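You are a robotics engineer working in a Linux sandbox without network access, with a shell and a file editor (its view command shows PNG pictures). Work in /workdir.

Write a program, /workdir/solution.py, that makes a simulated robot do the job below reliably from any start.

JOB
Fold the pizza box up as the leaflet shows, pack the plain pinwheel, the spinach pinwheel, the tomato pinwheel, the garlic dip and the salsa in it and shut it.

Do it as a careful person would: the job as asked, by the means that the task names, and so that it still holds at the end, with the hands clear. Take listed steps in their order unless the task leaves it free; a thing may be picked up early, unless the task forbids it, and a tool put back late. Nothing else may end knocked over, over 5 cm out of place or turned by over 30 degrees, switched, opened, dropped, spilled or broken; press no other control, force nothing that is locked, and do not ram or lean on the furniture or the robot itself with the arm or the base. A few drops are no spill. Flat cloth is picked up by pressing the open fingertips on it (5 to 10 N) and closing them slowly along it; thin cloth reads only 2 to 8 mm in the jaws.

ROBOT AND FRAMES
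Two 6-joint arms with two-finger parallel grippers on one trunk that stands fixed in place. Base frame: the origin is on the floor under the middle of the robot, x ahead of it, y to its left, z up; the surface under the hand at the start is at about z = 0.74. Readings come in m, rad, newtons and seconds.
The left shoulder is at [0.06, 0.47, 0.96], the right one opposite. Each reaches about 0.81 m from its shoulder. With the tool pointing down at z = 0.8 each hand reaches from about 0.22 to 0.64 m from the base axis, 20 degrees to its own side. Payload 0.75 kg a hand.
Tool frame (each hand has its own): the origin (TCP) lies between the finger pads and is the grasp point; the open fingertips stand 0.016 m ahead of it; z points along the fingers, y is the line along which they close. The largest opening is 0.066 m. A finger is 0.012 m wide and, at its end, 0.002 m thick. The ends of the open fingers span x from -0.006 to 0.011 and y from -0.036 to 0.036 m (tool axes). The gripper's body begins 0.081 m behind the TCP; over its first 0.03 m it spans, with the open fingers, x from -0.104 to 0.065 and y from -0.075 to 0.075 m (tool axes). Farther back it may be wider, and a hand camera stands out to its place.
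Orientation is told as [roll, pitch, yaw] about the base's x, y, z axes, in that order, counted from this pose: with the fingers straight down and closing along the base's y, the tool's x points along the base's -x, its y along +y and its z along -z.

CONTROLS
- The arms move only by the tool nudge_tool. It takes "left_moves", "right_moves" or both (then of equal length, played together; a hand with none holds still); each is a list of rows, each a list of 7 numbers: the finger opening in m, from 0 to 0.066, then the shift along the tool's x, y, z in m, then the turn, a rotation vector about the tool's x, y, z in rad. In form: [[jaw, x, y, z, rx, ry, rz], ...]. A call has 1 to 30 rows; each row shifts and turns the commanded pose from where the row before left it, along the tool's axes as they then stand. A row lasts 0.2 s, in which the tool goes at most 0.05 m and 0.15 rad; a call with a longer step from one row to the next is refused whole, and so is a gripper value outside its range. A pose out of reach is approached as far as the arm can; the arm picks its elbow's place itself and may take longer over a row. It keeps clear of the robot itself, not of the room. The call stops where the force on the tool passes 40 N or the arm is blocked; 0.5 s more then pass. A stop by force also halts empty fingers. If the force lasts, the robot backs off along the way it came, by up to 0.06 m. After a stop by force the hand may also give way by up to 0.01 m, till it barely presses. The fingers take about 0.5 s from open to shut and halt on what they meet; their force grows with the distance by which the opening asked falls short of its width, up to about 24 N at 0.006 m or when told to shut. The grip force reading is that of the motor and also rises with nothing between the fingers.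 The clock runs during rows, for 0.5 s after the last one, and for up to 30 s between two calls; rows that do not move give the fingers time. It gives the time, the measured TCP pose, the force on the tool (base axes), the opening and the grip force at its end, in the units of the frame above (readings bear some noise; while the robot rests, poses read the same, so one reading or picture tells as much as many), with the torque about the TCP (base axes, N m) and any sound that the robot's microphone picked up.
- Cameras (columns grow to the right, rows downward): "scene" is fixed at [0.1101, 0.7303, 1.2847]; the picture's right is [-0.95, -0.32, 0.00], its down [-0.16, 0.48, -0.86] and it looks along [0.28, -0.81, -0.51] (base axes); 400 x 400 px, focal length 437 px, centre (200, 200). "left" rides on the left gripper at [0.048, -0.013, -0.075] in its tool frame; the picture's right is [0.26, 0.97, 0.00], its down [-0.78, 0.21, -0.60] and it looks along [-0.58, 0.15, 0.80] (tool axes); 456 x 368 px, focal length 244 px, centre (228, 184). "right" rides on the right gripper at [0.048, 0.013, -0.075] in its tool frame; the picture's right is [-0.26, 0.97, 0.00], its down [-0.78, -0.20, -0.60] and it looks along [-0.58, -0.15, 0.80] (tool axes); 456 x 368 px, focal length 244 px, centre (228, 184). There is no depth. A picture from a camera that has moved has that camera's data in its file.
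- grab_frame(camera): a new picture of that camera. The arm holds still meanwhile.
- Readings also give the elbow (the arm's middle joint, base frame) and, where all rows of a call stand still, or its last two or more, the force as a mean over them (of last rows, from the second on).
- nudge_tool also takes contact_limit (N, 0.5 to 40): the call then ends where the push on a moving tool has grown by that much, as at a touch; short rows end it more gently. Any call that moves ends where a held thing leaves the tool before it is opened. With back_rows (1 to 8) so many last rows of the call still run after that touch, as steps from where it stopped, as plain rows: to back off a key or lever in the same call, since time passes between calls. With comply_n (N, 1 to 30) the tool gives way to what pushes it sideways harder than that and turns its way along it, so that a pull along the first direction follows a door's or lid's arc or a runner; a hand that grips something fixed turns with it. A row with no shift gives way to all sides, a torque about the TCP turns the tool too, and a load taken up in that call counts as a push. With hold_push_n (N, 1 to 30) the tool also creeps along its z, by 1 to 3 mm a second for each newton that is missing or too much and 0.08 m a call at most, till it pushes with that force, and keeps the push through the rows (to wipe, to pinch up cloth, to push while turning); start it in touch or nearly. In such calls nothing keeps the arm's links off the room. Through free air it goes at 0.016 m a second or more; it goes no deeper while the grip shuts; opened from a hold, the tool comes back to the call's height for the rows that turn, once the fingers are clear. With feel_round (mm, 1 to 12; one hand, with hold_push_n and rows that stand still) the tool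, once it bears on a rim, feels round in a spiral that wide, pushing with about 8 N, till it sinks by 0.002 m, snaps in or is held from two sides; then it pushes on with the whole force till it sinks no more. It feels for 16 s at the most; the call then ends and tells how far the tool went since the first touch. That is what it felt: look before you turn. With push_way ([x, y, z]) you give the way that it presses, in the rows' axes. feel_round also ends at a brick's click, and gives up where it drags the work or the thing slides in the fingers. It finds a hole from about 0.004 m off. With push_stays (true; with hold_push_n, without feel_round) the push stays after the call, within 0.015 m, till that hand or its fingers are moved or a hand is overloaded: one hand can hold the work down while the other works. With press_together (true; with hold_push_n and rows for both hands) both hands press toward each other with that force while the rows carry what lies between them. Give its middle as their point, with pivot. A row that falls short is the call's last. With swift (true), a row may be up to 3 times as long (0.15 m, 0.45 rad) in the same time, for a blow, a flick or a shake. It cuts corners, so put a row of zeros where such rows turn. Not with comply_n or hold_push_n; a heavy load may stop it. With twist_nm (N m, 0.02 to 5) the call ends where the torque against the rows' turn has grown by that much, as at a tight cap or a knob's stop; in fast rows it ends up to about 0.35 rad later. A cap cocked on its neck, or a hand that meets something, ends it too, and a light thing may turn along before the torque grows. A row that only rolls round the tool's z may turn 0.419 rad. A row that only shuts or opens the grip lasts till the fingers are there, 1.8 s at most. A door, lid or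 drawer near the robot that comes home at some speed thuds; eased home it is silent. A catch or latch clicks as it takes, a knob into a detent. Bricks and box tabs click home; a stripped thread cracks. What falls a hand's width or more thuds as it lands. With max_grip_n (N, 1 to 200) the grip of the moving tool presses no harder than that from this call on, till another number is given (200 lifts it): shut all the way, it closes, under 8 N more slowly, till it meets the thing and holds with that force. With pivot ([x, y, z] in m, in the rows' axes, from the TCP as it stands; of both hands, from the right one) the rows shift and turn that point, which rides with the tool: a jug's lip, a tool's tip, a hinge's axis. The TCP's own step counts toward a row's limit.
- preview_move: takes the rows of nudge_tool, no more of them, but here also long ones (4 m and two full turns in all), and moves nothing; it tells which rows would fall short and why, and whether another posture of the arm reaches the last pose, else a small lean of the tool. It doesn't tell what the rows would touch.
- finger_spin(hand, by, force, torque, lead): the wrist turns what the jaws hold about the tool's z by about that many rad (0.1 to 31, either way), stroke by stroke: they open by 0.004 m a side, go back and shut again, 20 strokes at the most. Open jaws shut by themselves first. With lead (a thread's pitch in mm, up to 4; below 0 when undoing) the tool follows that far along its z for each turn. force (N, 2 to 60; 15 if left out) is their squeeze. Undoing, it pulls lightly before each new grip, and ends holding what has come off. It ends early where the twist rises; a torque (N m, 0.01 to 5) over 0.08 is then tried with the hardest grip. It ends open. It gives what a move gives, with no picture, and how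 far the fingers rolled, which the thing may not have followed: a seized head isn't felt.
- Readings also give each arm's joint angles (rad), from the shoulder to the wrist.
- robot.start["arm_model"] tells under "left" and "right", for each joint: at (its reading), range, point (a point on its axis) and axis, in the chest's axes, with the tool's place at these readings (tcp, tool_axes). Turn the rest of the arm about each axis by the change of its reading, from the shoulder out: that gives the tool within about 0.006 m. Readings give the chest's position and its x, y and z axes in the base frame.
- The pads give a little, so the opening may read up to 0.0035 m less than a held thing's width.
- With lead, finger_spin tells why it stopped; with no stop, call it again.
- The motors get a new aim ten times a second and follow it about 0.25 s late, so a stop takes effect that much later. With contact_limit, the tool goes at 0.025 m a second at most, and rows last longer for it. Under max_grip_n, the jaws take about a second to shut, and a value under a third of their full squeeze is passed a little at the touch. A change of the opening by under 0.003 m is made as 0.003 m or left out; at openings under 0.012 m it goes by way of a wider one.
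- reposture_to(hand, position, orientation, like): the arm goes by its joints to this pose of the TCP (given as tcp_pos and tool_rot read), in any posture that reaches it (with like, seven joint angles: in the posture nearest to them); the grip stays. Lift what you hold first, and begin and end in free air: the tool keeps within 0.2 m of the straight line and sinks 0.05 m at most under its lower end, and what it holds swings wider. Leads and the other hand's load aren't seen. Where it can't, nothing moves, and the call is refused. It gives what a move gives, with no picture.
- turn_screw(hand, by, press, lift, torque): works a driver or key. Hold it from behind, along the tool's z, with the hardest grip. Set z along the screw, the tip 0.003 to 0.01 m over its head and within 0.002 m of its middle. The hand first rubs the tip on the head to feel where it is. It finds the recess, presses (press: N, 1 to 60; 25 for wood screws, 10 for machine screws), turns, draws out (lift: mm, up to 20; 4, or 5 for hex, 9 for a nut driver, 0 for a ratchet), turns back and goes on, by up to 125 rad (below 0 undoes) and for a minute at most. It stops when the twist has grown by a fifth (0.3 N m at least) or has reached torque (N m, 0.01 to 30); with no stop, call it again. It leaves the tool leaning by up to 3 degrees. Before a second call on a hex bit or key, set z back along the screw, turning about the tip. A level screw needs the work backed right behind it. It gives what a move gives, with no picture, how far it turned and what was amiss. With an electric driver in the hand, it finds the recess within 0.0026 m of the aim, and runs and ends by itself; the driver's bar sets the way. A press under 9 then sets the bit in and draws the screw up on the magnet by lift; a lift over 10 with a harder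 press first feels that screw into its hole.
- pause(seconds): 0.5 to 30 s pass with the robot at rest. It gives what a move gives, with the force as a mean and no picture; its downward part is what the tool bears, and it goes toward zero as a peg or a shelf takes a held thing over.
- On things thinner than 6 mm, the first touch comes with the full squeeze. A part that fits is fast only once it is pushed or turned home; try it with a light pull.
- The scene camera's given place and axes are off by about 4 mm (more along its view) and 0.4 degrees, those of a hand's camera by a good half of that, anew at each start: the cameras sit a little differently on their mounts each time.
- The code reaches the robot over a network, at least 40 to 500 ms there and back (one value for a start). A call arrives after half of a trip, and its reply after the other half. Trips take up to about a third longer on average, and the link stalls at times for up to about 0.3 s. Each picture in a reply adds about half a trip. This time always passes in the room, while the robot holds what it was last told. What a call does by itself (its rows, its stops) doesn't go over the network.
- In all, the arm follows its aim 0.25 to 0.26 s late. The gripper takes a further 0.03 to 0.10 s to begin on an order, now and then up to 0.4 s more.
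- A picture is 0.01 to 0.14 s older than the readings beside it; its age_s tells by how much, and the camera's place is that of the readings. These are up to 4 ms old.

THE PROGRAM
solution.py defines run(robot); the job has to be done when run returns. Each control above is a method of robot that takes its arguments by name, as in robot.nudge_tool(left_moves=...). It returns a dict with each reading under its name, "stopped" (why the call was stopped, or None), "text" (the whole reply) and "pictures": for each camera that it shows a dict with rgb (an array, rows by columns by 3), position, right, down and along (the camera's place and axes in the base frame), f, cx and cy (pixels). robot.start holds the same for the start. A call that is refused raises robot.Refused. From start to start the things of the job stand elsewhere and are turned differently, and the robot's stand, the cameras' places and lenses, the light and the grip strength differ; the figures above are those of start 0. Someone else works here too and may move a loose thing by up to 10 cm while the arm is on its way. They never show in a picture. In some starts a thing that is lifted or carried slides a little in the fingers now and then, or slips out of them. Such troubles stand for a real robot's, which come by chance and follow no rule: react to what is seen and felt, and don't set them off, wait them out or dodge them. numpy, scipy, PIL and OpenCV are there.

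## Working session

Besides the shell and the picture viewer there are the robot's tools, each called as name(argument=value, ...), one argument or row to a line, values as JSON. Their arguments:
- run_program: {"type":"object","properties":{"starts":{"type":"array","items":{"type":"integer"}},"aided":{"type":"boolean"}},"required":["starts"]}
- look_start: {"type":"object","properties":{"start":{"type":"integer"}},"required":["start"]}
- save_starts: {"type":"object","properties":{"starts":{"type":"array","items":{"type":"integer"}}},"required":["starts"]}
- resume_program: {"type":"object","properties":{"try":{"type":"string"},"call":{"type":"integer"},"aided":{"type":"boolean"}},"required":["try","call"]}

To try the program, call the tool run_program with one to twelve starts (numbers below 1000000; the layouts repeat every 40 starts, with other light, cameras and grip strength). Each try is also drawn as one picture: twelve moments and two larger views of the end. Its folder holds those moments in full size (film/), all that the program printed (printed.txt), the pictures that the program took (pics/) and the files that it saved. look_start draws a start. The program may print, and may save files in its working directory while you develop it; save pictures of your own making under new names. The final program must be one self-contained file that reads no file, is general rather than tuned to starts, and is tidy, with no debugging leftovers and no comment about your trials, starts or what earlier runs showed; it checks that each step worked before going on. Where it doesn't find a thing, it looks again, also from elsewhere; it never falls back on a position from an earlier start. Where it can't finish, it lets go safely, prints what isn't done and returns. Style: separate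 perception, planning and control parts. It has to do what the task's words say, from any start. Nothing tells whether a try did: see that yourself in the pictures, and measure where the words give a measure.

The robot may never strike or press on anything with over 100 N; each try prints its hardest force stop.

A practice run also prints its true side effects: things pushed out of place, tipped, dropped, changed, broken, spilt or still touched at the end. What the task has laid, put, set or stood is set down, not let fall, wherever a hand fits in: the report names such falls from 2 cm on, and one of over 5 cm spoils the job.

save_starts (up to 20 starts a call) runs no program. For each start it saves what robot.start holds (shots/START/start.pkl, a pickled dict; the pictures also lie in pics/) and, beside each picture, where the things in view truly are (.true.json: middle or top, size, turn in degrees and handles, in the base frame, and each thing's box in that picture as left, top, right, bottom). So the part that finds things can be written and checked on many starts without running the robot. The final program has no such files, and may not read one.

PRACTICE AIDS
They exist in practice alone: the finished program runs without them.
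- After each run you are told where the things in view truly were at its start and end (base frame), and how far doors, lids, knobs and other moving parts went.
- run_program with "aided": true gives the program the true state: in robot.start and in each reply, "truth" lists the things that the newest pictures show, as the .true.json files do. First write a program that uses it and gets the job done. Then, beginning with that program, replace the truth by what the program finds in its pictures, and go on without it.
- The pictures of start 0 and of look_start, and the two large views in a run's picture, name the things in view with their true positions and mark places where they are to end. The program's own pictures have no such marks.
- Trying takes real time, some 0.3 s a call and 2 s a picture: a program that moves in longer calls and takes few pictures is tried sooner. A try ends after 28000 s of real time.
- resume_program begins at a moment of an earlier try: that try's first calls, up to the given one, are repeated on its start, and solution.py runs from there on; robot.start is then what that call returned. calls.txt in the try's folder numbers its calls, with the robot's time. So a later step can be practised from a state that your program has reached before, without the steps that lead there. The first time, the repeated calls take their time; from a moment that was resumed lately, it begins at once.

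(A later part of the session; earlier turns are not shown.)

```bash
cd /workdir && cat src/c_plan.py src/d_arm.py
```

```text
# ======================================================================================
# PLANNING
# ======================================================================================

FREE = np.zeros((2, 3))
Step = namedtuple("Step", "pose jaw push", defaults=(None, FREE))


def pushing(force, at=0.0):
    """A force that the hand exerts, `at` millimetres from its middle along its closing line."""
    return np.array([force, np.multiply(force, at)])


def down(newtons, at=0.0):
    return pushing(-Z * newtons, at)


class Trouble(Exception):
    """A step that cannot be done or did not work."""


def at_crease(crease, out, along, up, rise, flip, skew=0.0, offset=0.0):
    """A hand pose in a crease's frame. The hand's back points `rise` degrees up from the flat
    panel, leans by `skew` along the crease, and its jaws close across the crease. The point
    (out, along, up) lies `offset` from the hand's middle toward the inner finger."""
    grasp = pose(np.array([[0, 0, -1], [-flip, 0, 0], [0, flip, 0.0]]))
    return crease @ shift(out, along, up) @ turn(Y, -rise) @ shift(z=-offset) @ turn(Z, skew) @ grasp


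def on_panel(crease, angle, out, along, flip, skew=0.0, ahead=0.0):
    """The hand with its fingertips on either face of a panel that is folded by `angle`."""
    return at_crease(crease @ turn(Y, -angle), out, along, 0, ahead, flip, skew)


# ---- keeping clear -------------------------------------------------------------------

def block(frame, low, high, margin):
    """A solid between two corners (mm) of a frame, to be kept `margin` millimetres away from."""
    low, high = np.array(low, float), np.array(high, float)
    return inverse(frame @ shift(*(low + high) / 2)), np.abs(high - low) / 2 * MM, margin * MM


def beam(a, b, radius, margin):
    frame = pose(Rotation.align_vectors([b - a], [Z])[0].as_matrix(), a)
    return block(frame, (-radius, -radius, -radius), (radius, radius, np.linalg.norm(b - a) / MM + radius), margin)


class Solids:
    def __init__(self, blocks):
        self.to_local, self.halves, self.margins = (np.array(part) for part in zip(*blocks))

    def gap(self, points, radii):
        """How many millimetres a set of balls has to spare."""
        local = points @ self.to_local[:, :3, :3].transpose(0, 2, 1) + self.to_local[:, None, :3, 3]
        beyond = np.abs(local) - self.halves[:, None]
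        distance = np.linalg.norm(np.maximum(beyond, 0), axis=2) + np.minimum(beyond.max(2), 0)
        return (distance - radii - self.margins[:, None]).min() / MM


HAND_PARTS = [((-35, -75, -127), (35, 75, -97)), ((-104, -25, -150), (-35, 25, -100)), ((35, -30, -125), (62, 30, -90))]
HAND_POINTS = np.concatenate([
    np.stack(np.meshgrid(*[np.linspace(a, b, int((b - a) / 26) + 2) for a, b in zip(*part)]), -1).reshape(-1, 3)
    for part in HAND_PARTS]) * MM
FINGER_POINTS = np.array([(x, y, -back) for back, xs, ys in (
    (0, (-1.3, 8.2), (0, 3)), (15, (-7, 11), (1.5, 9)), (30, (-12, 14), (3, 15)), (50, (-19, 2, 17), (5, 22)),
    (75, (-25, -4, 17), (7, 28))) for x in xs for y in ys], float)
ROBOT = Solids([block(np.eye(4), (-200, -620, 770), (160, 620, 830), 22)]
               + [block(pose(position=shoulder), low, high, 22) for shoulder in SHOULDER.values()
                  for low, high in (((-100, -100, -130), (90, 100, -85)), ((-55, -55, -85), (55, 55, 30)))])


def arm_balls(T, joints, jaw):
    """Balls (middles, radii) that cover a hand, its wrist and its forearm; the fingers' come first."""
    fingers = (FINGER_POINTS + [0, jaw / 2, 0]) * MM
    hand = apply(T, np.r_[fingers, fingers * [1, -1, 1], HAND_POINTS])
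    links = np.r_[np.linspace(apply(T, (0, 0, -0.15)), joints[4], 3), np.linspace(joints[4], joints[2], 9)[1:]]
    return np.r_[hand, links], np.r_[np.zeros(len(hand)), np.full(len(links), 0.036)]


class Room:
    """What the arms must keep clear of, and ways and viewpoints that do so."""

    def __init__(self, tracker, arms):
        self.tracker, self.arms, self.random = tracker, arms, np.random.default_rng(0)
        self.things = {"unseen": [block(np.eye(4), (500, -900, 740), (900, 900, 1010), 0),
                                  block(np.eye(4), (150, -900, 740), (900, 900, 870), 0)]}

    def solids(self, hand, box=None, table=12, other=True):
        blocks = [block(np.eye(4), (-1000, -1500, 0), (1500, 1500, TABLE / MM), table)]
        blocks += [part for thing in self.things.values() for part in thing]
        for name, frame in box.frames().items() if box else ():
            outline = PANELS[name].outline / MM
            blocks.append(block(frame, outline.min(0), outline.max(0), 14))
        for arm in self.arms.values():
            if arm.hand != hand and other:
                T, joints = self.tracker.arm(arm.hand, arm.q)
                blocks += [block(T, *part, 30) for part in HAND_PARTS]
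                blocks += [block(T, (-20, -arm.jaw / 2 - 22, -97), (16, arm.jaw / 2 + 22, 0), 20),
                           beam(apply(T, (0, 0, -0.15)), joints[4], 36, 30), beam(joints[4], joints[2], 36, 30),
                           beam(joints[2], joints[1], 40, 30)]
        return Solids(blocks)

    def gap(self, hand, q, jaw, solids, fingers=True):
        """The millimetres that a posture has to spare; the joints' ends and a straight wrist count as well."""
        T, _, joints = arm_chain(hand, q)
        own = ROBOT.gap(*arm_balls(T, joints, jaw))
        points, radii = arm_balls(*self.tracker.arm(hand, q), jaw)
        first = 0 if fingers else 2 * len(FINGER_POINTS)
        return min(own, solids.gap(points[first:], radii[first:]),
                   (joint_margin(q) - 0.04) * 200, (q[4] - 0.22) * 200, (q[2] - 0.38) * 200)

    def trace(self, hand, way, like=None):
        """The joint angles along a way of steps; None if it leaves the arm's reach."""
        postures = []
        for step in way:
            like = self.tracker.joints_for(hand, step.pose, like)
            if like is None:
                return None
            postures.append(like)
        return postures

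    def spare(self, hand, way, like=None, box=None, other=False):
        """The millimetres that the arm has to spare along a way on which its fingers are at work."""
        postures, solids = self.trace(hand, way, like), self.solids(hand, box, 6, other)
        if postures is None:
            return -1000
        return min(self.gap(hand, q, 30 if step.jaw is None else step.jaw, solids, fingers=False)
                   for q, step in zip(postures, way))

    def route(self, hand, goal, jaw):
        """Postures that lead through free air from where the arm is to the goal."""
        start, solids = self.arms[hand].aim_q, self.solids(hand, self.tracker.box)
        nodes = [start, goal] + [q for end in (start, goal) for q in self._ways_out(hand, end)]
        ends = [(q, min(0, self.gap(hand, q, jaw, solids)) - 1.5) for q in (start, goal)]

        def free(a, b):
            for k in sorted(steps(0, 1, 0.014 / max(travel(a, b), 1e-6)), key=lambda k: abs(k - 0.5)):
                q = a + k * (b - a)
                allowed = min(least * max(0, 1 - travel(q, end) / 0.12) for end, least in ends)
                if self.gap(hand, q, jaw, solids) < allowed - 0.5:
                    return False
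            return True

        known = {}
        for _ in range(5):
            lengths = np.array([[travel(a, b) + 0.1 * np.abs(a - b).max() + 0.02 for b in nodes] for a in nodes])
            while True:
                for pair in (pair for pair, ok in known.items() if not ok):
                    lengths[pair] = lengths[pair[::-1]] = np.inf
                before = dijkstra(lengths, indices=1, return_predecessors=True)[1]
                if before[0] < 0:
                    break
                path = [0]
                while path[-1] != 1:
                    path.append(before[path[-1]])
                for pair in zip(path, path[1:]):
                    if pair not in known:
                        known[pair] = free(nodes[pair[0]], nodes[pair[1]])
                    if not known[pair]:
                        break
                else:
                    return [nodes[k] for k in path[1:]]
            tries = (start + self.random.random(6) * (goal - start) + self.random.normal([0, -0.3, 0, 0, 0, 0], 0.35)
                     for _ in range(400))
            nodes += itertools.islice((q for q in tries if self.gap(hand, q, jaw, solids) > 8), 10)
        raise Trouble(f"the {hand} hand finds no free way")

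    def _ways_out(self, hand, q):
        T = self.tracker.hand_pose(hand, q)
        poses = [T @ shift(z=-40), T @ shift(z=-90), shift(z=50) @ T, shift(z=130) @ T]
        postures = [self.tracker.joints_for(hand, place, q) for place in poses]
        return [q for q in postures + [q - [0, 0.25, 0, 0, 0, 0], q - [0, 0.6, -0.1, 0, 0, 0]] if q is not None]

    def viewpoints(self, hand, target, like, distances, spread=50, count=40):
        """Free postures, turned up to `spread` degrees from the pose `like`, that show the target above the fingers."""
        solids, found = self.solids(hand, self.tracker.box), []
        focal, centre, _ = self.tracker.lens[hand]
        for _ in range(count * 15):
            turned = self.random.uniform(-1, 1, 3) * np.radians(spread) * [0.8, 0.8, 1.4]
            place = pose(like[:3, :3] @ spin(turned)) @ self.tracker.mount[hand]
            ray = place[:3, :3] @ np.r_[(self.random.uniform((180, 75), (290, 125)) - centre) / focal, 1]
            place[:3, 3] = target - ray / np.linalg.norm(ray) * self.random.uniform(*distances)
            q = self.tracker.joints_for(hand, place @ inverse(self.tracker.mount[hand]))
            if q is not None and ray[2] < -0.3 and self.gap(hand, q, OPEN, solids) > 6:
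                found.append(q)
            if len(found) == count:
                break
        return found


def travel(a, b):
    """About how far the hand's parts go between two postures, in metres."""
    return np.abs(a - b) @ [0.5, 0.5, 0.4, 0.2, 0.2, 0.1]


def leaning(hand, place, lean):
    """The hand over a place, its back leaning toward its shoulder and its camera on that side."""
    away = place - SHOULDER[hand]
    return pose(position=place) @ turn(Z, np.degrees(np.arctan2(away[1], away[0]))) @ turn(Y, -lean) @ DOWN


# ======================================================================================
# CONTROL
# ======================================================================================

STIFFNESS = np.array([43, 265, 227, 10.4, 37, 10.4])     # of the joints' servos, N m per rad
ROW_SHIFT, ROW_TURN, ROWS = 0.049, 0.148, 30


def servo_lag(hand, q):
    """How far the joints come to rest off their command: by their load, and either way by friction."""
    load = gravity_torques(hand, q)
    sag = np.array([-0.6, 0, 0, 1, 1.3, -1.3]) + load * [0, 3.2, 3, 16, 12, 0]
    friction = np.array([6, 3, 8.5, 3, 3, 6]) + np.abs(load) * [0, 1.6, 0, 0, 0, 0]
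    return sag * 1e-3, friction * 1e-3


class Arm:
    """Moves one hand along true poses, making up for the servos' lag and the readings' errors."""

    def __init__(self, robot, hand, tracker):
        self.robot, self.hand, self.tracker = robot, hand, tracker
        self._read(robot.start)
        self._start_afresh()
        self.jaw = min(OPEN, self.width)

    def _read(self, reply):
        self.reply = reply
        rough = np.delete(reply[self.hand + "_joint angles"], 2)
        fine = arm_joints(self.hand, read_pose(reply, self.hand), rough)
        self.q = fine if fine is not None and np.abs(fine - rough).max() < 0.004 else rough
        self.width = reply[self.hand + "_width"] / MM
        self.squeeze = reply[self.hand + "_gripper_force"]

    def _start_afresh(self):
        self.aim_q, self.heading, self.push = self.q, np.zeros(6), FREE
        self.trim, self.anchored = np.zeros(6), False
        self.command = arm_chain(self.hand, self.q - servo_lag(self.hand, self.q)[0])[0] @ TIP_TO_TCP

    @property
    def pose(self):
        return self.tracker.hand_pose(self.hand, self.q)

    @property
    def aim(self):
        return self.tracker.hand_pose(self.hand, self.aim_q)

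    def _rows_to(self, q, jaw, push):
        self.heading = np.clip(self.heading + (q - self.aim_q) / 0.001, -1, 1)
        self.aim_q, self.jaw, self.push = q, jaw, push
        T, axes, points = arm_chain(self.hand, q)
        sag, friction = servo_lag(self.hand, q)
        torques = np.cross(axes, T[:3, 3] - points) @ push[0] + axes @ np.cross(T[:3, 1], push[1]) * MM
        lead = torques / STIFFNESS + friction * self.heading - sag + self.trim
        target = arm_chain(self.hand, q + lead)[0] @ TIP_TO_TCP
        whole = inverse(self.command) @ target
        count = np.ceil(max(np.linalg.norm(whole[:3, 3]) / ROW_SHIFT,
                            np.linalg.norm(rotation_vector(whole)) / ROW_TURN, 1e-9))
        rows = []
        for left in range(int(count), 0, -1):
            step = blend(np.eye(4), inverse(self.command) @ target, 1 / left)
            rows.append([float(v) for v in (np.clip(jaw, 0, OPEN) * MM, *step[:3, 3], *rotation_vector(step))])
            self.command = self.command @ step
        self.command = target
        return rows

    def _play(self, marks, **options):
        """Goes through marks of (joints, jaw, push); True if it got to the last one."""
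        done, rows = 0, []
        while done < len(marks) or rows:
            while done < len(marks) and len(rows) < ROWS:
                rows += [(done, row) for row in self._rows_to(*marks[done])]
                done += 1
            batch, rows = rows[:ROWS], rows[ROWS:]
            self._read(self.robot.nudge_tool(**{self.hand + "_moves": [row for _, row in batch]}, **options))
            why = self.reply["stopped"]
            if why or any("out of reach" in key for key in self.reply):
                self._start_afresh()
                row = re.search(r"row (\d+)", why or "")
                if not (row and "left the tool" in why):
                    return False
                done, rows = batch[min(int(row[1]), len(batch)) - 1][0], []
        return True

    def follow(self, way, pace=1.0, **options):
        """Goes straight from each step's pose to the next; `pace` 1 is 0.1 m or 25 degrees a second."""
        marks, start = [(self.aim_q, self.jaw, self.push)], self.aim
        for step in way:
            q, jaw, push = marks[-1]
            whole = inverse(start) @ step.pose
            length = max(np.linalg.norm(whole[:3, 3]) / 0.02, np.linalg.norm(rotation_vector(whole)) / 0.087)
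            for k in steps(0, 1, pace / max(length, 1e-6)):
                q = self.tracker.joints_for(self.hand, blend(start, step.pose, k), q)
                if q is None:
                    raise Trouble(f"the {self.hand} hand cannot reach")
                marks.append((q, jaw if step.jaw is None else jaw + k * (step.jaw - jaw),
                              push + k * (step.push - push)))
            start = step.pose
        return self._play(marks[1:], **options)

    def move(self, target=None, jaw=None, push=FREE, **options):
        return self.follow([Step(self.aim if target is None else target, jaw, push)], **options)

    def swing(self, postures, jaw=None):
        """Goes through free air by the joints, from each posture to the next."""
        marks, start = [], self.aim_q
        self.trim = np.zeros(6)
        for posture in postures:
            travel = np.abs(posture - start) @ [0.5, 0.5, 0.4, 0.2, 0.2, 0]
            for k in steps(0, 1, min(0.045 / max(travel, 1e-6), 0.11 / max(np.abs(posture - start).max(), 1e-6))):
                marks.append((start + k * (posture - start), self.jaw if jaw is None else jaw, FREE))
            start = posture
        return self._play(marks)

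    def anchor(self):
        """In free air, gives the robot an absolute command, from which the rows can then be counted."""
        if self.anchored:
            return
        try:
            self._read(self.robot.reposture_to(
                hand=self.hand, position=self.command[:3, 3].tolist(), like=list(self.reply[self.hand + "_joint angles"]),
                orientation=Rotation.from_matrix((self.command @ DOWN)[:3, :3]).as_euler("xyz").tolist()))
            self.anchored = True
        except self.robot.Refused:
            pass

    def settle(self, within=1.0):
        """In free air, coaxes the joints to their aims till the hand is that many millimetres off at most."""
        for _ in range(4):
            off = inverse(self.aim) @ self.pose
            if np.linalg.norm(off[:3, 3]) < within * MM and np.linalg.norm(rotation_vector(off)) < within * 0.008:
                return
            short = self.aim_q - self.q
            behind = np.abs(short) > 0.0008
            self.trim += np.where(behind & (short * self.heading > 0.5 * np.abs(short)), 0.8 * short, 0)
            self.heading = np.where(behind, np.sign(short), self.heading)
            self._play([(self.aim_q, self.jaw, FREE)])

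    def grip(self, force=200, jaw=0.0):
        return self.move(jaw=jaw, push=self.push, max_grip_n=force)

    def wait(self, seconds):
        self._read(self.robot.pause(seconds=seconds))

    def sight(self):
        rgb = self.robot.grab_frame(camera=self.hand)["pictures"][self.hand]["rgb"]
        return self.tracker.sight(self.hand, self.q, self.heading, self.width, rgb)
```

```bash
cd /workdir && cat src/e_work.py dev/harness.py dev/mk.py dev/h1.py dev/lib.py
```

```text
class Workplace:
    """Both arms with what is known about the room: goes to places and looks at things."""

    def __init__(self, robot):
        self.tracker = Tracker(robot.start)
        self.arms = {hand: Arm(robot, hand, self.tracker) for hand in SIGN}
        self.left, self.right = self.arms["left"], self.arms["right"]
        self.room = Room(self.tracker, self.arms)
        self.tray = None

    @property
    def box(self):
        return self.tracker.box

    def go(self, arm, goal, jaw=OPEN):
        """Through free air to a pose or a posture."""
        q = goal if np.ndim(goal) == 1 else self.tracker.joints_for(arm.hand, goal)
        if q is None:
            raise Trouble(f"the {arm.hand} hand cannot reach")
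        arm.anchor()
        if not arm.swing(self.room.route(arm.hand, q, max(jaw, arm.jaw)), jaw):
            raise Trouble(f"the {arm.hand} arm was stopped on its way")

    def park(self, arm):
        self.go(arm, pose(position=(0.27, -0.44 * SIGN[arm.hand], 1.02)) @ DOWN)

    def look(self, arm, search=0.0):
        sight = arm.sight()
        verdict = self.tracker.correct(sight, search)
        self.view = self.tracker.camera(arm.hand, arm.q, arm.heading), sight.picture
        return verdict

    def look_at(self, arm, target, distances, like=DOWN, spread=30):
        """Takes the nearest of some viewpoints of a place."""
        views = self.room.viewpoints(arm.hand, np.asarray(target), like, distances, spread, 8)
        views = views or self.room.viewpoints(arm.hand, np.asarray(target), like, (0.15, 0.55), 80, 4)
        if not views:
            raise Trouble(f"the {arm.hand} hand finds nowhere to look from")
        self.go(arm, min(views, key=lambda q: travel(q, arm.q)))

    def find_box(self, arm, within=0.13):
        """Looks for the box from high up, wherever it has got to."""
        for attempt in range(6):
            self.look_at(arm, apply(self.box.floor, (0, self.room.random.uniform(-0.08, 0.05), 0)), (0.34, 0.46),
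                         spread=20 + 10 * attempt)
            if self.look(arm, within) == FITS and self.tracker.last.matched > 300:
                return
        raise Trouble("the box is not to be seen")

    def study(self, arm, contacts, within, distances=(0.14, 0.3), tries=5):
        """Looks at the box till the hand knows its places on it, given as (pose, panel), to so many millimetres."""
        touches = [(self.tracker.joints_for(arm.hand, T), panel) for T, panel in contacts]
        touches = [(arm.q if q is None else q, panel) for q, panel in touches]
        for attempt in range(tries):
            views = [q for T, _ in contacts for q in self.room.viewpoints(
                arm.hand, T[:3, 3], T, distances, 45 + 10 * attempt, 50 // len(contacts))]
            if not views:
                continue
            self.go(arm, min(views, key=lambda q: np.log(self.tracker.doubt_at(arm.hand, touches, q))
                             + 0.25 * travel(q, arm.q)))
            verdict = self.look(arm)
            if verdict == DIFFERS and self.look(arm, 0.05) != FITS:
                self.find_box(arm)
            elif verdict == FITS and self.tracker.doubt_at(arm.hand, touches) < within:
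                return

    def survey(self):
        """Finds the blank and what stands round it, and learns the errors of both arms on the blank's outline."""
        right, left = self.right, self.left
        for arm in (right, left):
            arm.anchor()
        self.park(left)
        self.find_box(right, 0.2)
        self.room.things["unseen"] = [block(np.eye(4), (500, -900, 740), (900, 900, 1010), 0),
                                      block(np.eye(4), (150, 0, 740), (900, 900, 870), 0)]
        self._learn_arm(right, [(u, v) for u in (-120, 120) for v in (-260, -120, 100)], 3)
        leaflet = self._find(right, find_leaflet, (0.66, -0.2, 0.84), turn(Y, -50) @ DOWN, "leaflet")
        self.room.things["leaflet"] = [block(leaflet, -LEAFLET / 2 * [0, 1, 0], LEAFLET * [0, 0.5, 1] + [150, 0, 0], 14)]
        self.room.things["unseen"] = [block(np.eye(4), (150, 0, 740), (900, 900, 870), 0)]
        self._learn_arm(right, [(u, v) for u in (-120, 120) for v in (-260, -120, 100)], 4)
        self.park(right)
        self.find_box(left, 0.03)
        self._learn_arm(left, [(u, 150) for u in (-100, 0, 100)], 2)
        self.tray = self._find(left, find_tray, (0.44, 0.2, TABLE), DOWN, "tray")
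        self.room.things["tray"] = [block(self.tray, -TRAY / 2 * [1, 1, 0], TRAY / 2 + [0, 0, 19], 8)]
        self.look_at(left, (0.43, 0.42, TABLE), (0.36, 0.46))
        self.look(left)
        self.room.things["clutter"] = [block(np.eye(4), (*spots.min(0) / MM, 740), (*spots.max(0) / MM, 855), 10)
                                       for spots in find_clutter(*self.view)]
        del self.room.things["unseen"]
        self._learn_arm(left, [(u, 150) for u in (-100, 0, 100)], 4)

    def _learn_arm(self, arm, spots, looks):
        contacts = []
        for (u, v), (lean, roll) in zip(itertools.cycle(spots), itertools.product((-25, 25), (-100, 0, 100))):
            place = apply(self.box.floor, np.array([u, v, 0]) * MM)
            contacts.append((leaning(arm.hand, place, 20) @ turn(X, lean) @ turn(Z, roll), "floor"))
        self.study(arm, [(T, panel) for T, panel in contacts if self.tracker.joints_for(arm.hand, T) is not None]
                   or contacts, 0, (0.14, 0.36), looks)

    def _find(self, arm, finder, where, like, name):
        views = []
        for attempt in range(6):
            self.look_at(arm, where + self.room.random.normal(0, 0.02 * attempt, 3) * [1, 1, 0], (0.34, 0.48), like)
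            self.look(arm)
            views.append(self.view)
            found = finder(views[-3:]) if len(views) > 1 else None
            if found is not None:
                return found
        raise Trouble(f"the {name} is not to be seen")


# ---- dev harness
import pickle,base64,time
np.set_printoptions(precision=1,suppress=True,linewidth=170)
LOG=[]
def tname(n): return 'pizza box '+n.replace('far ','left ').replace('near ','right ').replace('wing','lid wing').replace('flap','lid flap')
SHORT={n:''.join(w[0] for w in n.split()).upper() for n in CREASES}; SHORT.update({'far wing':'FWi','near wing':'NWi','flap':'FL'})
class Spy:
    def __init__(s,robot,n=0):
        s.robot,s.start,s.Refused,s.n=robot,robot.start,robot.Refused,n; s.truth={}; s.seen=[]; s.note(robot.start)
    def note(s,r):
        if r.get('truth') is not None:
            s.seen=[t['name'] for t in r['truth']]
            for t in r['truth']: s.truth[t['name']]=t
        s.t=r.get('t',getattr(s,'t',0))
        for k in r:
            if 'reach' in k or 'sound' in k or 'hear' in k or 'short' in k: print('   !!',s.n,k[:40],str(r[k])[:80])
        if r.get('stopped'): print('   STOP',s.n,r['stopped'][:120])
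    def __getattr__(s,k):
        def f(**kw):
            r=getattr(s.robot,k)(**kw); s.n+=1; s.note(r); return r
        return f
def true_box(spy,old):
    ang={n:spy.truth[tname(n)]['now'] if tname(n) in spy.seen else old.angles[n] for n in CREASES}
    B=Box(np.eye(4),ang); P=[];Q=[]
    if 'pizza box' in spy.seen: P.append([0,0,0]);Q.append(spy.truth['pizza box']['centre'])
    F=B.frames()
    for n in CREASES:
        if tname(n) in spy.seen and all(tname(m) in spy.seen for m in lineage(n)[1:-1]) and 'ear' not in n and 'wing' not in n:
            P.append(F[n][:3,3]);Q.append(spy.truth[tname(n)]['pivot'])
    if not P: return Box(old.floor,ang)
    P,Q=np.array(P,float),np.array(Q); T=old.floor.copy(); b=spy.truth['pizza box']
    flat='pizza box' in spy.seen and b['tilt']==0 and b['centre'][2]<.7425
    if 'pizza box' in spy.seen:
        y=np.radians(b['yaw']+180)
        if flat or abs(np.angle(np.exp(1j*(y-np.arctan2(T[1,0],T[0,0])))))>.05: T[:3,:3]=spin(Z*y)
    R=Rotation.align_vectors(np.r_[Q-Q.mean(0),T[:3,:3].T*.02],np.r_[P-P.mean(0),np.eye(3)*.02])[0].as_matrix()
    if flat: R=spin(Z*np.arctan2(R[1,0],R[0,0]))
    T=pose(R,Q.mean(0)-R@P.mean(0))
    if flat: T[2,3]=TABLE+CARD*MM/2
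    return Box(T,ang)
def describe(B):
    e=Rotation.from_matrix(B.floor[:3,:3]).as_euler('xyz',degrees=True); p=B.floor[:3,3]*1e3
    return '[%.0f %.0f %.1fd'%(p[0],p[1],e[2])+(' z%.0f r%.0f p%.0f'%(p[2]-741.3,e[0],e[1]) if abs(e[:2]).max()>.5 or p[2]>743 else '')+'] '+' '.join('%s=%.0f'%(SHORT[n],a) for n,a in B.angles.items() if abs(a)>=1)
def tips(A,B):
    T=inverse(B.floor)@A.pose
    return ' '.join('(%.0f %.0f %.1f)'%tuple(apply(T,[0,sg*A.width/2*MM,0])*1e3+[0,0,1.3]) for sg in((-1,1) if A.width>4 else (0,)))
TRUE=[Box(on_table(.35,-.15,0),{n:0 for n in CREASES})]
def truth():
    if SPY.truth: TRUE[0]=true_box(SPY,TRUE[0])
    return TRUE[0]
def rep(tag,A):
    B=truth()
    print(SPY.n,tag,A.hand[0],'w%.1f g%.0f'%(A.width,A.squeeze),tips(A,B if SPY.truth else A.tracker.box),describe(B) if SPY.truth else ''); return B
def snap(cam='scene',tag=''):
    LOG.append(dict(kind='shot',tag=tag,cam=cam,pic=SPY.grab_frame(camera=cam)['pictures'][cam]))
def checkpoint(name,W):
    W.right.wait(.5)
    st=dict(n=SPY.n,truth=SPY.truth,true=TRUE[0],tracker={k:v for k,v in W.tracker.__dict__.items() if k not in('last','free_views')},things=W.room.things,
            W={k:v for k,v in W.__dict__.items() if k not in('tracker','arms','left','right','room','view')},
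            arms={h:{k:v for k,v in a.__dict__.items() if k not in('robot','tracker','reply')} for h,a in W.arms.items()})
    pickle.dump(plain(st),open(f'cp_{name}.pkl','wb')); print('checkpoint',name,SPY.n,'t=%.0f'%SPY.t)
def plain(o):
    if isinstance(o,Box): return ('Box',o.floor,o.angles)
    if isinstance(o,dict): return {k:plain(v) for k,v in o.items()}
    return o
def unplain(o):
    if isinstance(o,tuple) and len(o)==3 and isinstance(o[0],str) and o[0]=='Box': return Box(*o[1:])
    if isinstance(o,dict): return {k:unplain(v) for k,v in o.items()}
    return o
def begin(robot,make):
    global SPY
    st=unplain(pickle.loads(base64.b64decode(RESUME))) if RESUME else None
    SPY=Spy(robot,st['n'] if st else 0); W=make(SPY)
    if st:
        SPY.truth={**st['truth'],**SPY.truth}; TRUE[0]=st['true']
        W.tracker.__dict__.update(st['tracker']); W.room.things=st['things']; W.__dict__.update(st['W'])
        for h,a in W.arms.items(): a.__dict__.update(st['arms'][h])
    return W
def savelog(): pickle.dump(LOG,open('log.pkl','wb'))
_play=Arm._play
def play(s,rows,**o):
    m=min(joint_margin(r[0]) for r in rows)
    if m<.02: print('   LIMIT',np.degrees(min((r[0] for r in rows),key=joint_margin)))
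    ok=_play(s,rows,**o); LOG.append(dict(kind='move',hand=s.hand,n=SPY.n,q=s.q,aim=s.aim_q,heading=s.heading,trim=s.trim.copy(),push=s.push,rows=len(rows),err=(s.pose-s.aim)[:3,3]*1e3,f=s.reply[s.hand+'_force'])); return ok
Arm._play=play
_sight=Tracker.sight
def sight(s,*a): SPY.shot=a; return _sight(s,*a)
Tracker.sight=sight
_correct=Tracker.correct
QUIET=[False]
def correct(s,si,search=0.):
    x,P=s.state.copy(),s.covariance.copy(); t=time.process_time(); v=_correct(s,si,search); t=time.process_time()-t; B=truth(); E=s._box(s.last.state)
    d=inverse(B.floor)@E.floor
    bad=' '.join('%s=%.0f%+.0f~%.0f'%(SHORT[n],B.angles[n],E.angles[n]-B.angles[n],s.doubt(n)) for n in CREASES if abs(E.angles[n]-B.angles[n])>2.5)
    tag='%s %s m%.0f s%.1f'%(si.hand[0],v,s.last.matched,s.last.stray)+(' err %.0f %.0f %.1fd %s'%(*(E.floor-B.floor)[:2,3]*1e3,np.degrees(np.arctan2(d[1,0],d[0,0])),bad) if SPY.truth else ' '+describe(E))
    if not QUIET[0] or v!=FITS: print(SPY.n,'  #%d'%sum(l['kind']=='shot' for l in LOG),tag)
    LOG.append(dict(kind='shot',tag=tag,cam=si.hand,args=SPY.shot[:4],pic=dict(rgb=SPY.shot[4]),x=x,P=P.astype('f8'),search=search,fit=s.last.state,white=s.white[si.hand],mount=s.mount[si.hand],floor=B.floor,angles=B.angles,n=SPY.n,cpu=t,
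                    truth={n:SPY.truth[n] for n in SPY.seen if 'pizza' not in n}))
    return v
Tracker.correct=correct
import sys,glob,base64,pickle,py_compile
# mk.py exp.py [run checkpoint]
src=''.join(open(f).read() for f in sorted(glob.glob('/workdir/src/*.py')))
res=''
if len(sys.argv)>2:
    d=glob.glob(f'/workdir/runs/{int(sys.argv[2].split("_")[0]):03d}_start{sys.argv[2].split("_")[1] if "_" in sys.argv[2] else "*"}')[0]
    b=open(f'{d}/cp_{sys.argv[3]}.pkl','rb').read(); res=base64.b64encode(b).decode(); print('resume',d.split('/')[-1],pickle.loads(b)['n'])
open('/workdir/solution.py','w').write(src+open('/workdir/dev/harness.py').read()+f'RESUME="{res}"\n'+''.join(open('/workdir/dev/'+f+'.py').read() for f in sys.argv[1].split('+')))
py_compile.compile('/workdir/solution.py',doraise=True)
def run(robot):
    W=begin(robot,Workplace)
    try:
        QUIET[0]=False
        W.survey()
        print('leaflet',inverse(W.room.things['leaflet'][0][0])[:3,3]*1e3,'tray',W.tray[:2,3]*1e3,'clutter',[(inverse(b[0])[:2,3]*1e3,b[1][:2]*2e3) for b in W.room.things['clutter']])
        for h in SIGN: print(h,*[(np.degrees if k in('joints','flex','play') else lambda v:np.r_[v[:3]*1e3,np.degrees(v[3:])])(W.tracker.state[PART[h,k]]) for k in('joints','flex','play','base','mount')])
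        checkpoint('s',W)
    finally: savelog()
import glob,pickle,time,json,sys
exec(''.join(open(f).read() for f in sorted(glob.glob('/workdir/src/*.py'))))
from PIL import Image, ImageDraw
np.set_printoptions(precision=1,suppress=True,linewidth=170)
SHORT={n:''.join(w[0] for w in n.split()).upper() for n in CREASES}; SHORT.update({'far wing':'FWi','near wing':'NWi','flap':'FL'})
def overlay(tr,sight,rgb,state=None,tag=''):
    state=tr.state if state is None else state
    cam=tr._view(state,sight.hand,sight.q,sight.heading)[1]; o=outline_of(tr._box(state),cam); im=rgb.copy(); P=sight.picture
    im[P.misfit(o.drawn)]=(255,0,255)
    e=~P.open&grown(P.open,1); im[e]=(0,120,255)
    g=P.card_edges(o.pixels,o.normals,3)
    for p,x in zip(o.pixels,g): cv2.circle(im,tuple(int(round(v*8)) for v in p),8,(255,0,0) if not abs(x)<2 else (0,255,0),-1,shift=3)
    im=Image.fromarray(im); ImageDraw.Draw(im).text((2,2),tag,fill=(255,255,0)); return im
def montage(ims,cols=3,sc=1,out='/workdir/tmp/m.png'):
    w,h=int(456*sc),int(368*sc); W=Image.new('RGB',(w*cols,h*((len(ims)+cols-1)//cols)))
    for k,im in enumerate(ims): W.paste(im.resize((w,h),Image.LANCZOS),((k%cols)*w,(k//cols)*h))
    W.save(out)
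def startof(s): return pickle.load(open(f'/workdir/shots/{s}/start.pkl','rb'))
```

```bash
cd /workdir && cat dev/p.py; for f in f1 f2 f3 f5 f6 f7 f8; do echo "#### $f"; cat dev/$f.py; done
```

```text
def lift_edge(S,A,name,flip,along,L,want,grip,top=42):
    def P(up,lean,w): return at_crease(C,inner,along,up+1.3,90+lean,flip,offset=w/2)
    D=lambda n: down(n,flip*10); l0=-1.8; inner=max(-12,L-62.3)
    for k in range(4):
        C=S.box.crease(name); goto(A,P(50,l0,66),66); A.look(); C=S.box.crease(name); a0=S.box.angles[name]
        if a0>want: return
        A.move(P(8+L*np.sin(np.radians(a0)),l0,66)); A.settle(1.2 if a0<5 else 3)
        A.follow([Step(P(4,l0,66)),Step(P(0,l0,66)),Step(P(0,l0,66),None,D(11)),Step(P(0,l0,66),None,D(22))])
        w=L*np.cos(np.radians(a0))-inner
        if a0>5: l1=1; A.move(P(0,1,w+3),w+3,D(22))
        else: l1=l0
        A.move(P(0,l1,w),0,D(22),max_grip_n=grip); w=min(w,A.width)
        A.follow([Step(P(0,a,w),None,D(22-a/3.5)) for a in [*steps(l1,12,2),*steps(12,top,3.5)]]); rep('lean',A)
        A.follow([Step(P(1,top*.6,66),66),Step(P(30,top*.4,66))])
def slide(A,S,T,target):
    way=[Step(blend(S.box.floor,target,k)@inverse(S.box.floor)@T) for k in steps(0,1,.1)]
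    A.follow(way,pace=.7); S.box=S.box.placed(target)
def start_side(S,A,side,flip,std,top=55,b=20):
    name=side+' back ear'; s=SIDES[side]; sk=b*s
    def P(side_angle,a,out=38,B=None): return on_panel((B or S.box).bent({side+' side':side_angle}).crease(name),a,out,4*s,flip,sk)
    C=S.box.crease(name); w=30
    def U(out,up): return at_crease(C,out,4*s,up,50,flip,sk,offset=-w/2)
    goto(A,U(95,50),w); A.look(); C=S.box.crease(name)
    A.follow([Step(U(66,8)),Step(U(42,4))]); rep('under',A)
    A.move(P(0,47),12); A.grip(); rep('pinch',A)
    if std is not None: slide(A,S,P(0,47),std); rep('slid',A)
    A.follow([Step(P(b,47)) for b in steps(0,top,4)]); rep('rot',A)
    A.follow([Step(P(b,47)) for b in steps(top,.57*(top-11),5)])
    A.move(jaw=25); A.move(A.aim@shift(z=-40)); rep('open',A)
def fold_side(S,A,name,flip,along,L=49,top=147,hold=10,lift=10):
    C=S.box.crease(name); r=L-22
    def P(up,lean,w,inner=-10): return at_crease(C,inner,along,up+1.3,90+lean,flip,offset=w/2)
    goto(A,P(70,0,66),66); A.look(); C=S.box.crease(name)
    A.follow([Step(P(12,0,66)),Step(P(0,0,66)),Step(P(0,0,66),None,down(10,flip*20)),Step(P(0,0,66),None,down(20,flip*20))])
    A.follow([Step(P(0,0,x),x,down(20,flip*x/3)) for x in steps(66,16,5)],max_grip_n=200); rep('fold',A)
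    A.follow([Step(P(1,0,16)),Step(on_panel(C,90,r,along,flip),8)]); A.grip(); rep('pinch',A)
    Q=lambda a: shift(z=lift*min(1,(a-90)/20))@on_panel(C,a,r,along,flip)
    for a0,a1 in ((90,115),(115,130),(130,top)):
        A.follow([Step(Q(a)) for a in steps(a0,a1,4)]); rep('over',A)
    A.wait(hold)
    A.follow([Step(Q(a)) for a in steps(top,90,5)])
    A.move(jaw=30); A.move(A.aim@shift(z=-50)); rep('open',A)
def fold_ear(S,A,name,flip,top=140,hold=3):
    s=SIDES[name.split()[0]]; up=s*(1 if 'back' in name else -1)   # crease y that points up
    def P(a,h=10,out=38): return on_panel(C,a,out,up*h,flip,90*up)
    C=S.box.crease(name); a0=S.box.angles[name]
    goto(A,P(a0,70),40); A.look(); C=S.box.crease(name); a0=S.box.angles[name]
    A.move(P(a0,35)); A.move(P(a0)); A.grip(); rep('pinch',A)
    A.follow([Step(P(a)) for a in steps(a0,top,6)],pace=1.5); A.wait(hold); rep('over',A)
    A.follow([Step(P(a)) for a in steps(top,80,6)],pace=1.5)
    A.move(jaw=25); A.move(P(80,70)); rep('open',A)
def leaning(hand,p,lean,roll=0):
    d=p-SHOULDER[hand]
    return pose(position=p)@turn(Z,np.degrees(np.arctan2(d[1],d[0])))@turn(Y,-lean)@turn(Z,roll)@DOWN
def hold(S,L,u,v,lean,N=22):
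    T=leaning(L.hand,apply(S.box.floor,np.array([u,v,1.3])*MM),lean); goto(L,shift(z=60)@T,66)
    L.move(shift(z=15)@T); L.move(shift(z=-15)@T,pace=.3)
    T=L.aim; T[2,3]=L.pose[2,3]
    L.move(T,None,down(N*.7)); L.move(T,None,down(N)); rep('hold',L)
def carry(A,S,target,pace=.8):
    T=A.aim; way=[Step(blend(S.box.floor,target,k)@inverse(S.box.floor)@T) for k in steps(0,1,.1)]
    A.follow(way,pace=pace); S.box=S.box.placed(target)
def ear_pose(B,name,a,flip,h=4,out=36):
    s=SIDES[name.split()[0]]; up=s*(1 if 'back' in name else -1)
    return on_panel(B.crease(name),a,out,up*h,flip,90*up)
def roll_ear(S,A,name,flip,top=145,hold=2):
    P=lambda a,h=4: ear_pose(S.box,name,a,flip,h)
    goto(A,P(S.box.angles[name],70),40); A.look(); a0=S.box.angles[name]
    A.follow([Step(P(a0,35)),Step(P(a0))]); A.grip(); rep('pinch',A)
    A.follow([Step(P(a)) for a in steps(a0,top,8)],pace=1.7); A.wait(hold); rep('over',A)
    A.follow([Step(P(a)) for a in steps(top,85,8)],pace=1.7)
def let_go(A,jaw=25,back=60):
    A.move(jaw=jaw); A.move(A.aim@shift(z=-back),pace=1.5); rep('open',A)
def pitch(S,A,name,top,hold=10):
    C=S.box.crease(name); T=A.aim
    Q=lambda a: C@turn(Y,a)@inverse(C)@T
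    for a0,a1 in ((0,30),(30,top)):
        A.follow([Step(Q(a)) for a in steps(a0,a1,5)]); rep('pitch',A)
    snap(); A.wait(hold)
    A.follow([Step(Q(a)) for a in steps(top,0,5)]); rep('back',A)
def upright(B,u,v,z,lean=0,skew=0,roll=0):
    """tip at box point; back leans toward +v by lean, toward +u by skew; roll 0: closing along v, D405 toward +u"""
    return B.floor@shift(u,v,z)@turn(X,-lean)@turn(Y,skew)@turn(Z,roll)@DOWN
def press(S,A,T,jaw,N=15):
    goto(A,shift(z=70)@T,jaw); A.move(shift(z=12)@T); A.move(shift(z=-10)@T,pace=.4)
    T=A.aim; T[2,3]=A.pose[2,3]
    A.move(T,None,down(N)); rep('hold',A)
def unpress(A,up=70):
    A.move(); A.move(shift(z=up)@A.aim,pace=1.5)
def park(A):
    goto(A,pose(position=(.3,-.42*SIGN[A.hand],1.0))@DOWN,clear=.95)
def tip_forward(S,A,L,top=60,hold=10):
    P=lambda out,al=65: on_panel(S.box.crease('near side'),S.box.angles['near side'],out,al,FL,35)
    FL=-1
    goto(A,P(30)@shift(z=-70),30); A.look(); A.move(P(30)); A.grip(); rep('pinch',A)
    carry(A,S,on_table(.36,-.21,0)); rep('carried',A)
    p=apply(S.box.floor,np.array([0,128,1.3])*MM)
    press(S,L,leaning('left',p,25),12,20)
    C=S.box.crease('front wall'); T=A.aim
    Q=lambda a: C@turn(Y,a)@inverse(C)@T
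    for a0,a1 in ((0,30),(30,top)):
        A.follow([Step(Q(a)) for a in steps(a0,a1,4)]); rep('pitch',A)
    snap(); A.wait(hold)
    A.follow([Step(Q(a)) for a in steps(top,25,4)]); rep('back',A)
    unpress(L,110)
    A.follow([Step(Q(a)) for a in steps(25,0,4)]); rep('back',A)
def roll_over(S,A,L,u=-15,skew=-20):
    press(S,A,upright(S.box,0,-30,1.3,-22,0,90),66,22)
    def on_inner(fw,top,r,lift=1.3):
        F=inverse(S.box.floor)@S.box.bent({'front wall':fw,'wall top':top,'inner wall':top}).frame('inner wall')
        return apply(F,np.array([r,0,-lift])*MM)[1:]/MM
    def H(p,lean,w,sk=skew): return upright(S.box,u,p[0],p[1],lean,sk,ROLL)@shift(y=w/2*(1 if ROLL==0 else -1))
    ROLL=0
    fw=S.box.angles['front wall']; w=4
    p=on_inner(fw,0,70,14); goto(L,H(p+[0,60],35,w,0),w); L.look()
    L.follow([Step(H(p,35,w,0)),Step(H(on_inner(fw,0,36,6),35,w,0))]); rep('under',L)
    L.follow([Step(H(on_inner(a,(a-fw)/(90-fw)*15,36),35-(a-fw)/(90-fw)*10,w,skew*(a-fw)/(90-fw))) for a in steps(fw,90,6)]); rep('up',L); snap()
    L.follow([Step(H(on_inner(90,t,36),25,w+(t-15)/30*40),w+(t-15)/30*40) for t in steps(15,45,4)]); rep('flat',L); snap()
    for t0,t1 in((45,60),(60,75),(75,84),(84,90)):
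        way=[]
        for t in steps(t0,t1,2.5):
            p=on_inner(90,t,34); lean=np.interp(t,[45,60,84],[25,22,0]); w=(104-p[0])/np.cos(np.radians(lean))
            way.append(Step(H(p,lean,w),w))
        L.follow(way); rep('down',L)
    L.grip(); rep('squeeze',L); snap()
    L.move(jaw=30); L.move(L.aim@shift(z=-70)); rep('open',L); L.look()
    unpress(A,100)
#### f1
def run(robot):
    S,A,L=begin(robot,lambda spy:TruthScene(spy,9))
    try:
        goto(L,pose(position=(.3,.45,1.0))@DOWN)
        goto(A,S.box.floor@shift(0,-100,200)@DOWN); A.look()
        lift_ear(S,A,'far back ear',1)
        checkpoint('a',S,[A,L])
        start_side(S,A,'far',1,on_table(.36,-.19,0)); snap()
        checkpoint('b',S,[A,L])
        fold_side(S,A,'far side',1,-50); A.look(); snap()
        checkpoint('c',S,[A,L])
    finally: savelog()
#### f2
def trial(S,A,name,flip,l0,g,N=18,share=1,top=22):
    C=S.box.crease(name); L=55.3 if 'back' in name else 58.3; w0=66
    def P(up,lean,w,inner=-7): return at_crease(C,inner,0,up+1.3,90+lean,flip,offset=w/2)
    goto(A,P(50,l0,66),66); A.look(); C=S.box.crease(name); b0=S.box.floor[:2,3]
    D=lambda n,k=1: down(n,flip*31*share*k)
    A.move(P(8,l0,66)); A.settle(1.2)
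    A.follow([Step(P(4,l0,66)),Step(P(0,l0,66)),Step(P(0,l0,66),None,D(N/2)),Step(P(0,l0,66),None,D(N))])
    def st():
        B=true_box(SPY,S.box); T=inverse(B.crease(name))@A.pose; i,o=[apply(T,[0,sg*flip*A.width/2*MM,0])*1e3+[0,0,1.3] for sg in(1,-1)]
        return B.angles[name],'%.1f w%.1f g%.0f i%.0f,%.1f o%.1f|'%(B.angles[name],A.width,A.squeeze,i[0],i[2],o[2])
    o=st()[1]
    A.move(P(0,l0,L+6),0,D(N),max_grip_n=g); w=A.width; o+=st()[1]
    for a in (0,2,5,10,15,top):
        if A.width<w-8: break
        A.move(P(0,a,w),None,D(N)); o+=st()[1]
    print(name,l0,g,share,o)
    A.follow([Step(P(1,a*.6,66),66),Step(P(30,a*.4,66))]); print('   set',st()[0])
def run(robot):
    S,A,L=begin(robot,lambda spy:TruthScene(spy,9))
    try:
        goto(L,pose(position=(.3,.45,1.0))@DOWN)
        goto(A,S.box.floor@shift(0,-100,200)@DOWN); A.look()
        trial(S,A,'far back ear',1,-1.8,5,22,.3)
        trial(S,A,'near back ear',1,-1.8,5,22,.3)
        trial(S,A,'near front ear',-1,-1.8,5,22,.3)
        trial(S,A,'far front ear',-1,-1.8,5,22,.3)
    finally: savelog()
#### f3
def trial(S,A,name,flip,along,Lp,comp,lean,angles,N=8):
    C=S.box.crease(name)
    def P(r,a,up=0): return at_crease(C@turn(Y,-a),r,along,-1.3+up,90+lean-a,flip,offset=-33)
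    goto(A,P(Lp+6,0,50),66); A.look(); C=S.box.crease(name)
    F=lambda a,c,n: pushing((C@turn(Y,-a))[:3,0]*-c-Z*n,-33*flip)
    A.move(P(Lp+6,0,10)); A.settle(1.5); A.follow([Step(P(Lp+6,0,3)),Step(P(Lp+6,0),None,F(0,0,N))])
    def st():
        B=true_box(SPY,S.box); T=inverse(B.frame(name))@A.pose; o=apply(T,[0,-flip*A.width/2*MM,0])*1e3+[0,0,1.3]
        return B.angles[name],'%.1f (%.1f %.0f %.1f)|'%(B.angles[name],*o)
    o=st()[1]
    A.follow([Step(P(Lp,0),None,F(0,1,N)),Step(P(Lp,0),None,F(0,comp/2,N)),Step(P(Lp,0),None,F(0,comp,N))]); o+=st()[1]
    for a in angles:
        A.move(P(Lp,a),None,F(a,comp,0),pace=.3); o+=st()[1]
        if st()[0]<.5 and a>6: break
    print(name,comp,lean,o)
    A.follow([Step(P(Lp,a)),Step(P(Lp+15,a)),Step(P(Lp+15,a,30))]); rep('set',A)
def run(robot):
    S,A,L=begin(robot,lambda spy:TruthScene(spy,9))
    try:
        goto(A,S.box.floor@shift(0,-130,200)@DOWN); A.look()
        hold(S,L,0,40,50,28)
        checkpoint('a',S,[A,L])
        trial(S,A,'far side',1,-30,49,11,-6,(4,8,12,16,22,30))
        trial(S,A,'far side',1,-30,49,15,-15,(4,8,12,16,22,30))
    finally: savelog()
#### f5
def run(robot):
    S,A,L=begin(robot,lambda spy:TruthScene(spy,9))
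    try:
        goto(L,pose(position=(.3,.45,1.0))@DOWN)
        goto(A,S.box.floor@shift(0,-100,200)@DOWN); A.look()
        lift_edge(S,A,'far back ear',1,0,55.3,14,5)
        start_side(S,A,'far',1,on_table(.39,-.21,0),45,5)
        lift_edge(S,A,'far side',1,-50,49,29,8)
        fold_side(S,A,'far side',1,-50,top=150)
        checkpoint('a',S,[A,L])
        lift_edge(S,A,'near back ear',1,0,55.3,14,5)
        start_side(S,A,'near',1,on_table(.39,-.21,0),42,5)
        lift_edge(S,A,'near side',-1,30,49,29,8)
        fold_side(S,A,'near side',-1,30,top=150)
        checkpoint('b',S,[A,L])
        fold_ear(S,A,'far front ear',-1)
        fold_ear(S,A,'near front ear',-1); A.look(); snap()
        checkpoint('c',S,[A,L])
    finally: savelog()
#### f6
def run(robot):
    S,A,L=begin(robot,lambda spy:TruthScene(spy,9))
    try:
        A.look()
        P=lambda out: on_panel(S.box.crease('near side'),S.box.angles['near side'],out,-20,-1)
        goto(A,P(80),30); A.move(P(30)); A.grip(); carry(A,S,on_table(.35,-.25,0)); let_go(A)
        roll_ear(S,A,'far front ear',-1); let_go(A)
        roll_ear(S,A,'near front ear',-1)
        pitch(S,A,'front wall',58)
        carry(A,S,on_table(.35,-.21,0)); let_go(A); A.look(); snap()
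        checkpoint('c',S,[A,L])
    finally: savelog()
#### f7
def run(robot):
    S,A,L=begin(robot,lambda spy:TruthScene(spy,9))
    try:
        A.anchored=False; L.anchored=True
        A.look()
        P=lambda out: on_panel(S.box.crease('near side'),S.box.angles['near side'],out,-20,-1)
        goto(A,P(80),30); A.move(P(30)); A.grip(); carry(A,S,on_table(.35,-.22,0)); let_go(A)
        roll_ear(S,A,'far front ear',-1); let_go(A)
        roll_ear(S,A,'near front ear',-1); let_go(A)
        checkpoint('c',S,[A,L])
        tip_forward(S,A,L)
        carry(A,S,on_table(.35,-.17,0)); let_go(A); A.look(); snap()
        checkpoint('d',S,[A,L])
    finally: savelog()
#### f8
def run(robot):
    S,A,L=begin(robot,lambda spy:TruthScene(spy,9))
    try:
        roll_over(S,A,L); park(L)
        A.look(); snap(); rep('end',A)
        checkpoint('e',S,[A,L])
    finally: savelog()
```

View /workdir/start0/pics/000_scene.png

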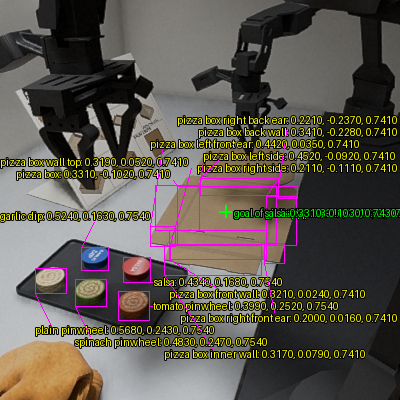

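```bash
cd /workdir && ls runs | tail -12; ls runs/041_start9; cat runs/041_start9/printed.txt | head -50; ls runs/039_start9 runs/039_start9/film
```

```text
030_start9
031_start9
032_start9
033_start9
034_start9
035_start9
036_start9
037_start9
038_start9
039_start9
040_start9
041_start9
calls.txt
cp_s.pkl
film
film.png
log.pkl
pics
printed.txt
solution.py
5   #0 r fits m669 s0.1 err 12 10 2.6d 
7   #1 r fits m475 s0.4 err 5 4 0.1d 
9   #2 r fits m373 s0.0 err 4 4 0.2d 
11   #3 r fits m492 s0.4 err 4 4 0.2d 
13   #4 r unclear m84 s0.0 err 4 4 0.4d 
15   #5 r fits m241 s0.0 err 4 4 0.7d 
17   #6 r fits m698 s0.3 err 5 4 0.6d 
19   #7 r fits m719 s0.4 err 3 6 0.9d 
21   #8 r fits m473 s0.5 err 3 6 0.9d 
23   #9 r fits m307 s0.7 err 3 6 0.9d 
26   #10 l fits m486 s0.1 err 5 3 1.7d 
28   #11 l fits m472 s0.1 err -5 -3 0.1d 
30   #12 l fits m672 s0.0 err -6 -4 -0.4d 
32   #13 l unclear m98 s0.0 err -6 -4 -0.8d 
34   #14 l unclear m9 s0.0 err -6 -4 -0.8d 
36   #15 l unclear m0 s0.0 err -6 -4 -0.8d 
38   #16 l fits m508 s0.5 err -6 -4 -0.4d 
40   #17 l fits m610 s0.3 err -6 -4 -0.4d 
42   #18 l fits m394 s1.1 err -6 -4 -0.5d 
44   #19 l fits m448 s0.6 err -5 -4 -0.5d 
leaflet [ 874.5 -176.8  837.5] tray [499. 119.] clutter [(array([467.5, 355. ]), array([165., 180.]))]
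left [-0.3  0.1 -0.3  2.6  0.4 -5. ] [ 0.  -0.  -0.  -0.2 -0.1  0. ] [-0.  0. -0. -0.  0. -0.] [ 0.2  0.3 -1.7 -0.   0.1  0. ] [ 0.7 -1.5  2.8 -0.  -0.   0.1]
right [ 0.3 -0.1 -0.1  1.  -1.1  2.1] [ 0.  -0.1 -0.   0.6 -0.  -0. ] [ 0.  -0.  -0.   0.1  0.1 -0. ] [-0.3 -0.2 -2.6  0.1  0.2  0. ] [ 0.4 -1.5 -5.7 -0.2  0.2  0.2]
checkpoint s 45 t=93
runs/039_start9:
calls.txt
cp_e.pkl
film
film.png
log.pkl
pics
printed.txt
solution.py

runs/039_start9/film:
00_241s.png
01_258s.png
02_273s.png
03_287s.png
04_304s.png
05_321s.png
06_358s.png
07_368s.png
08_371s.png
09_379s.png
10_394s.png
11_395s.png
```

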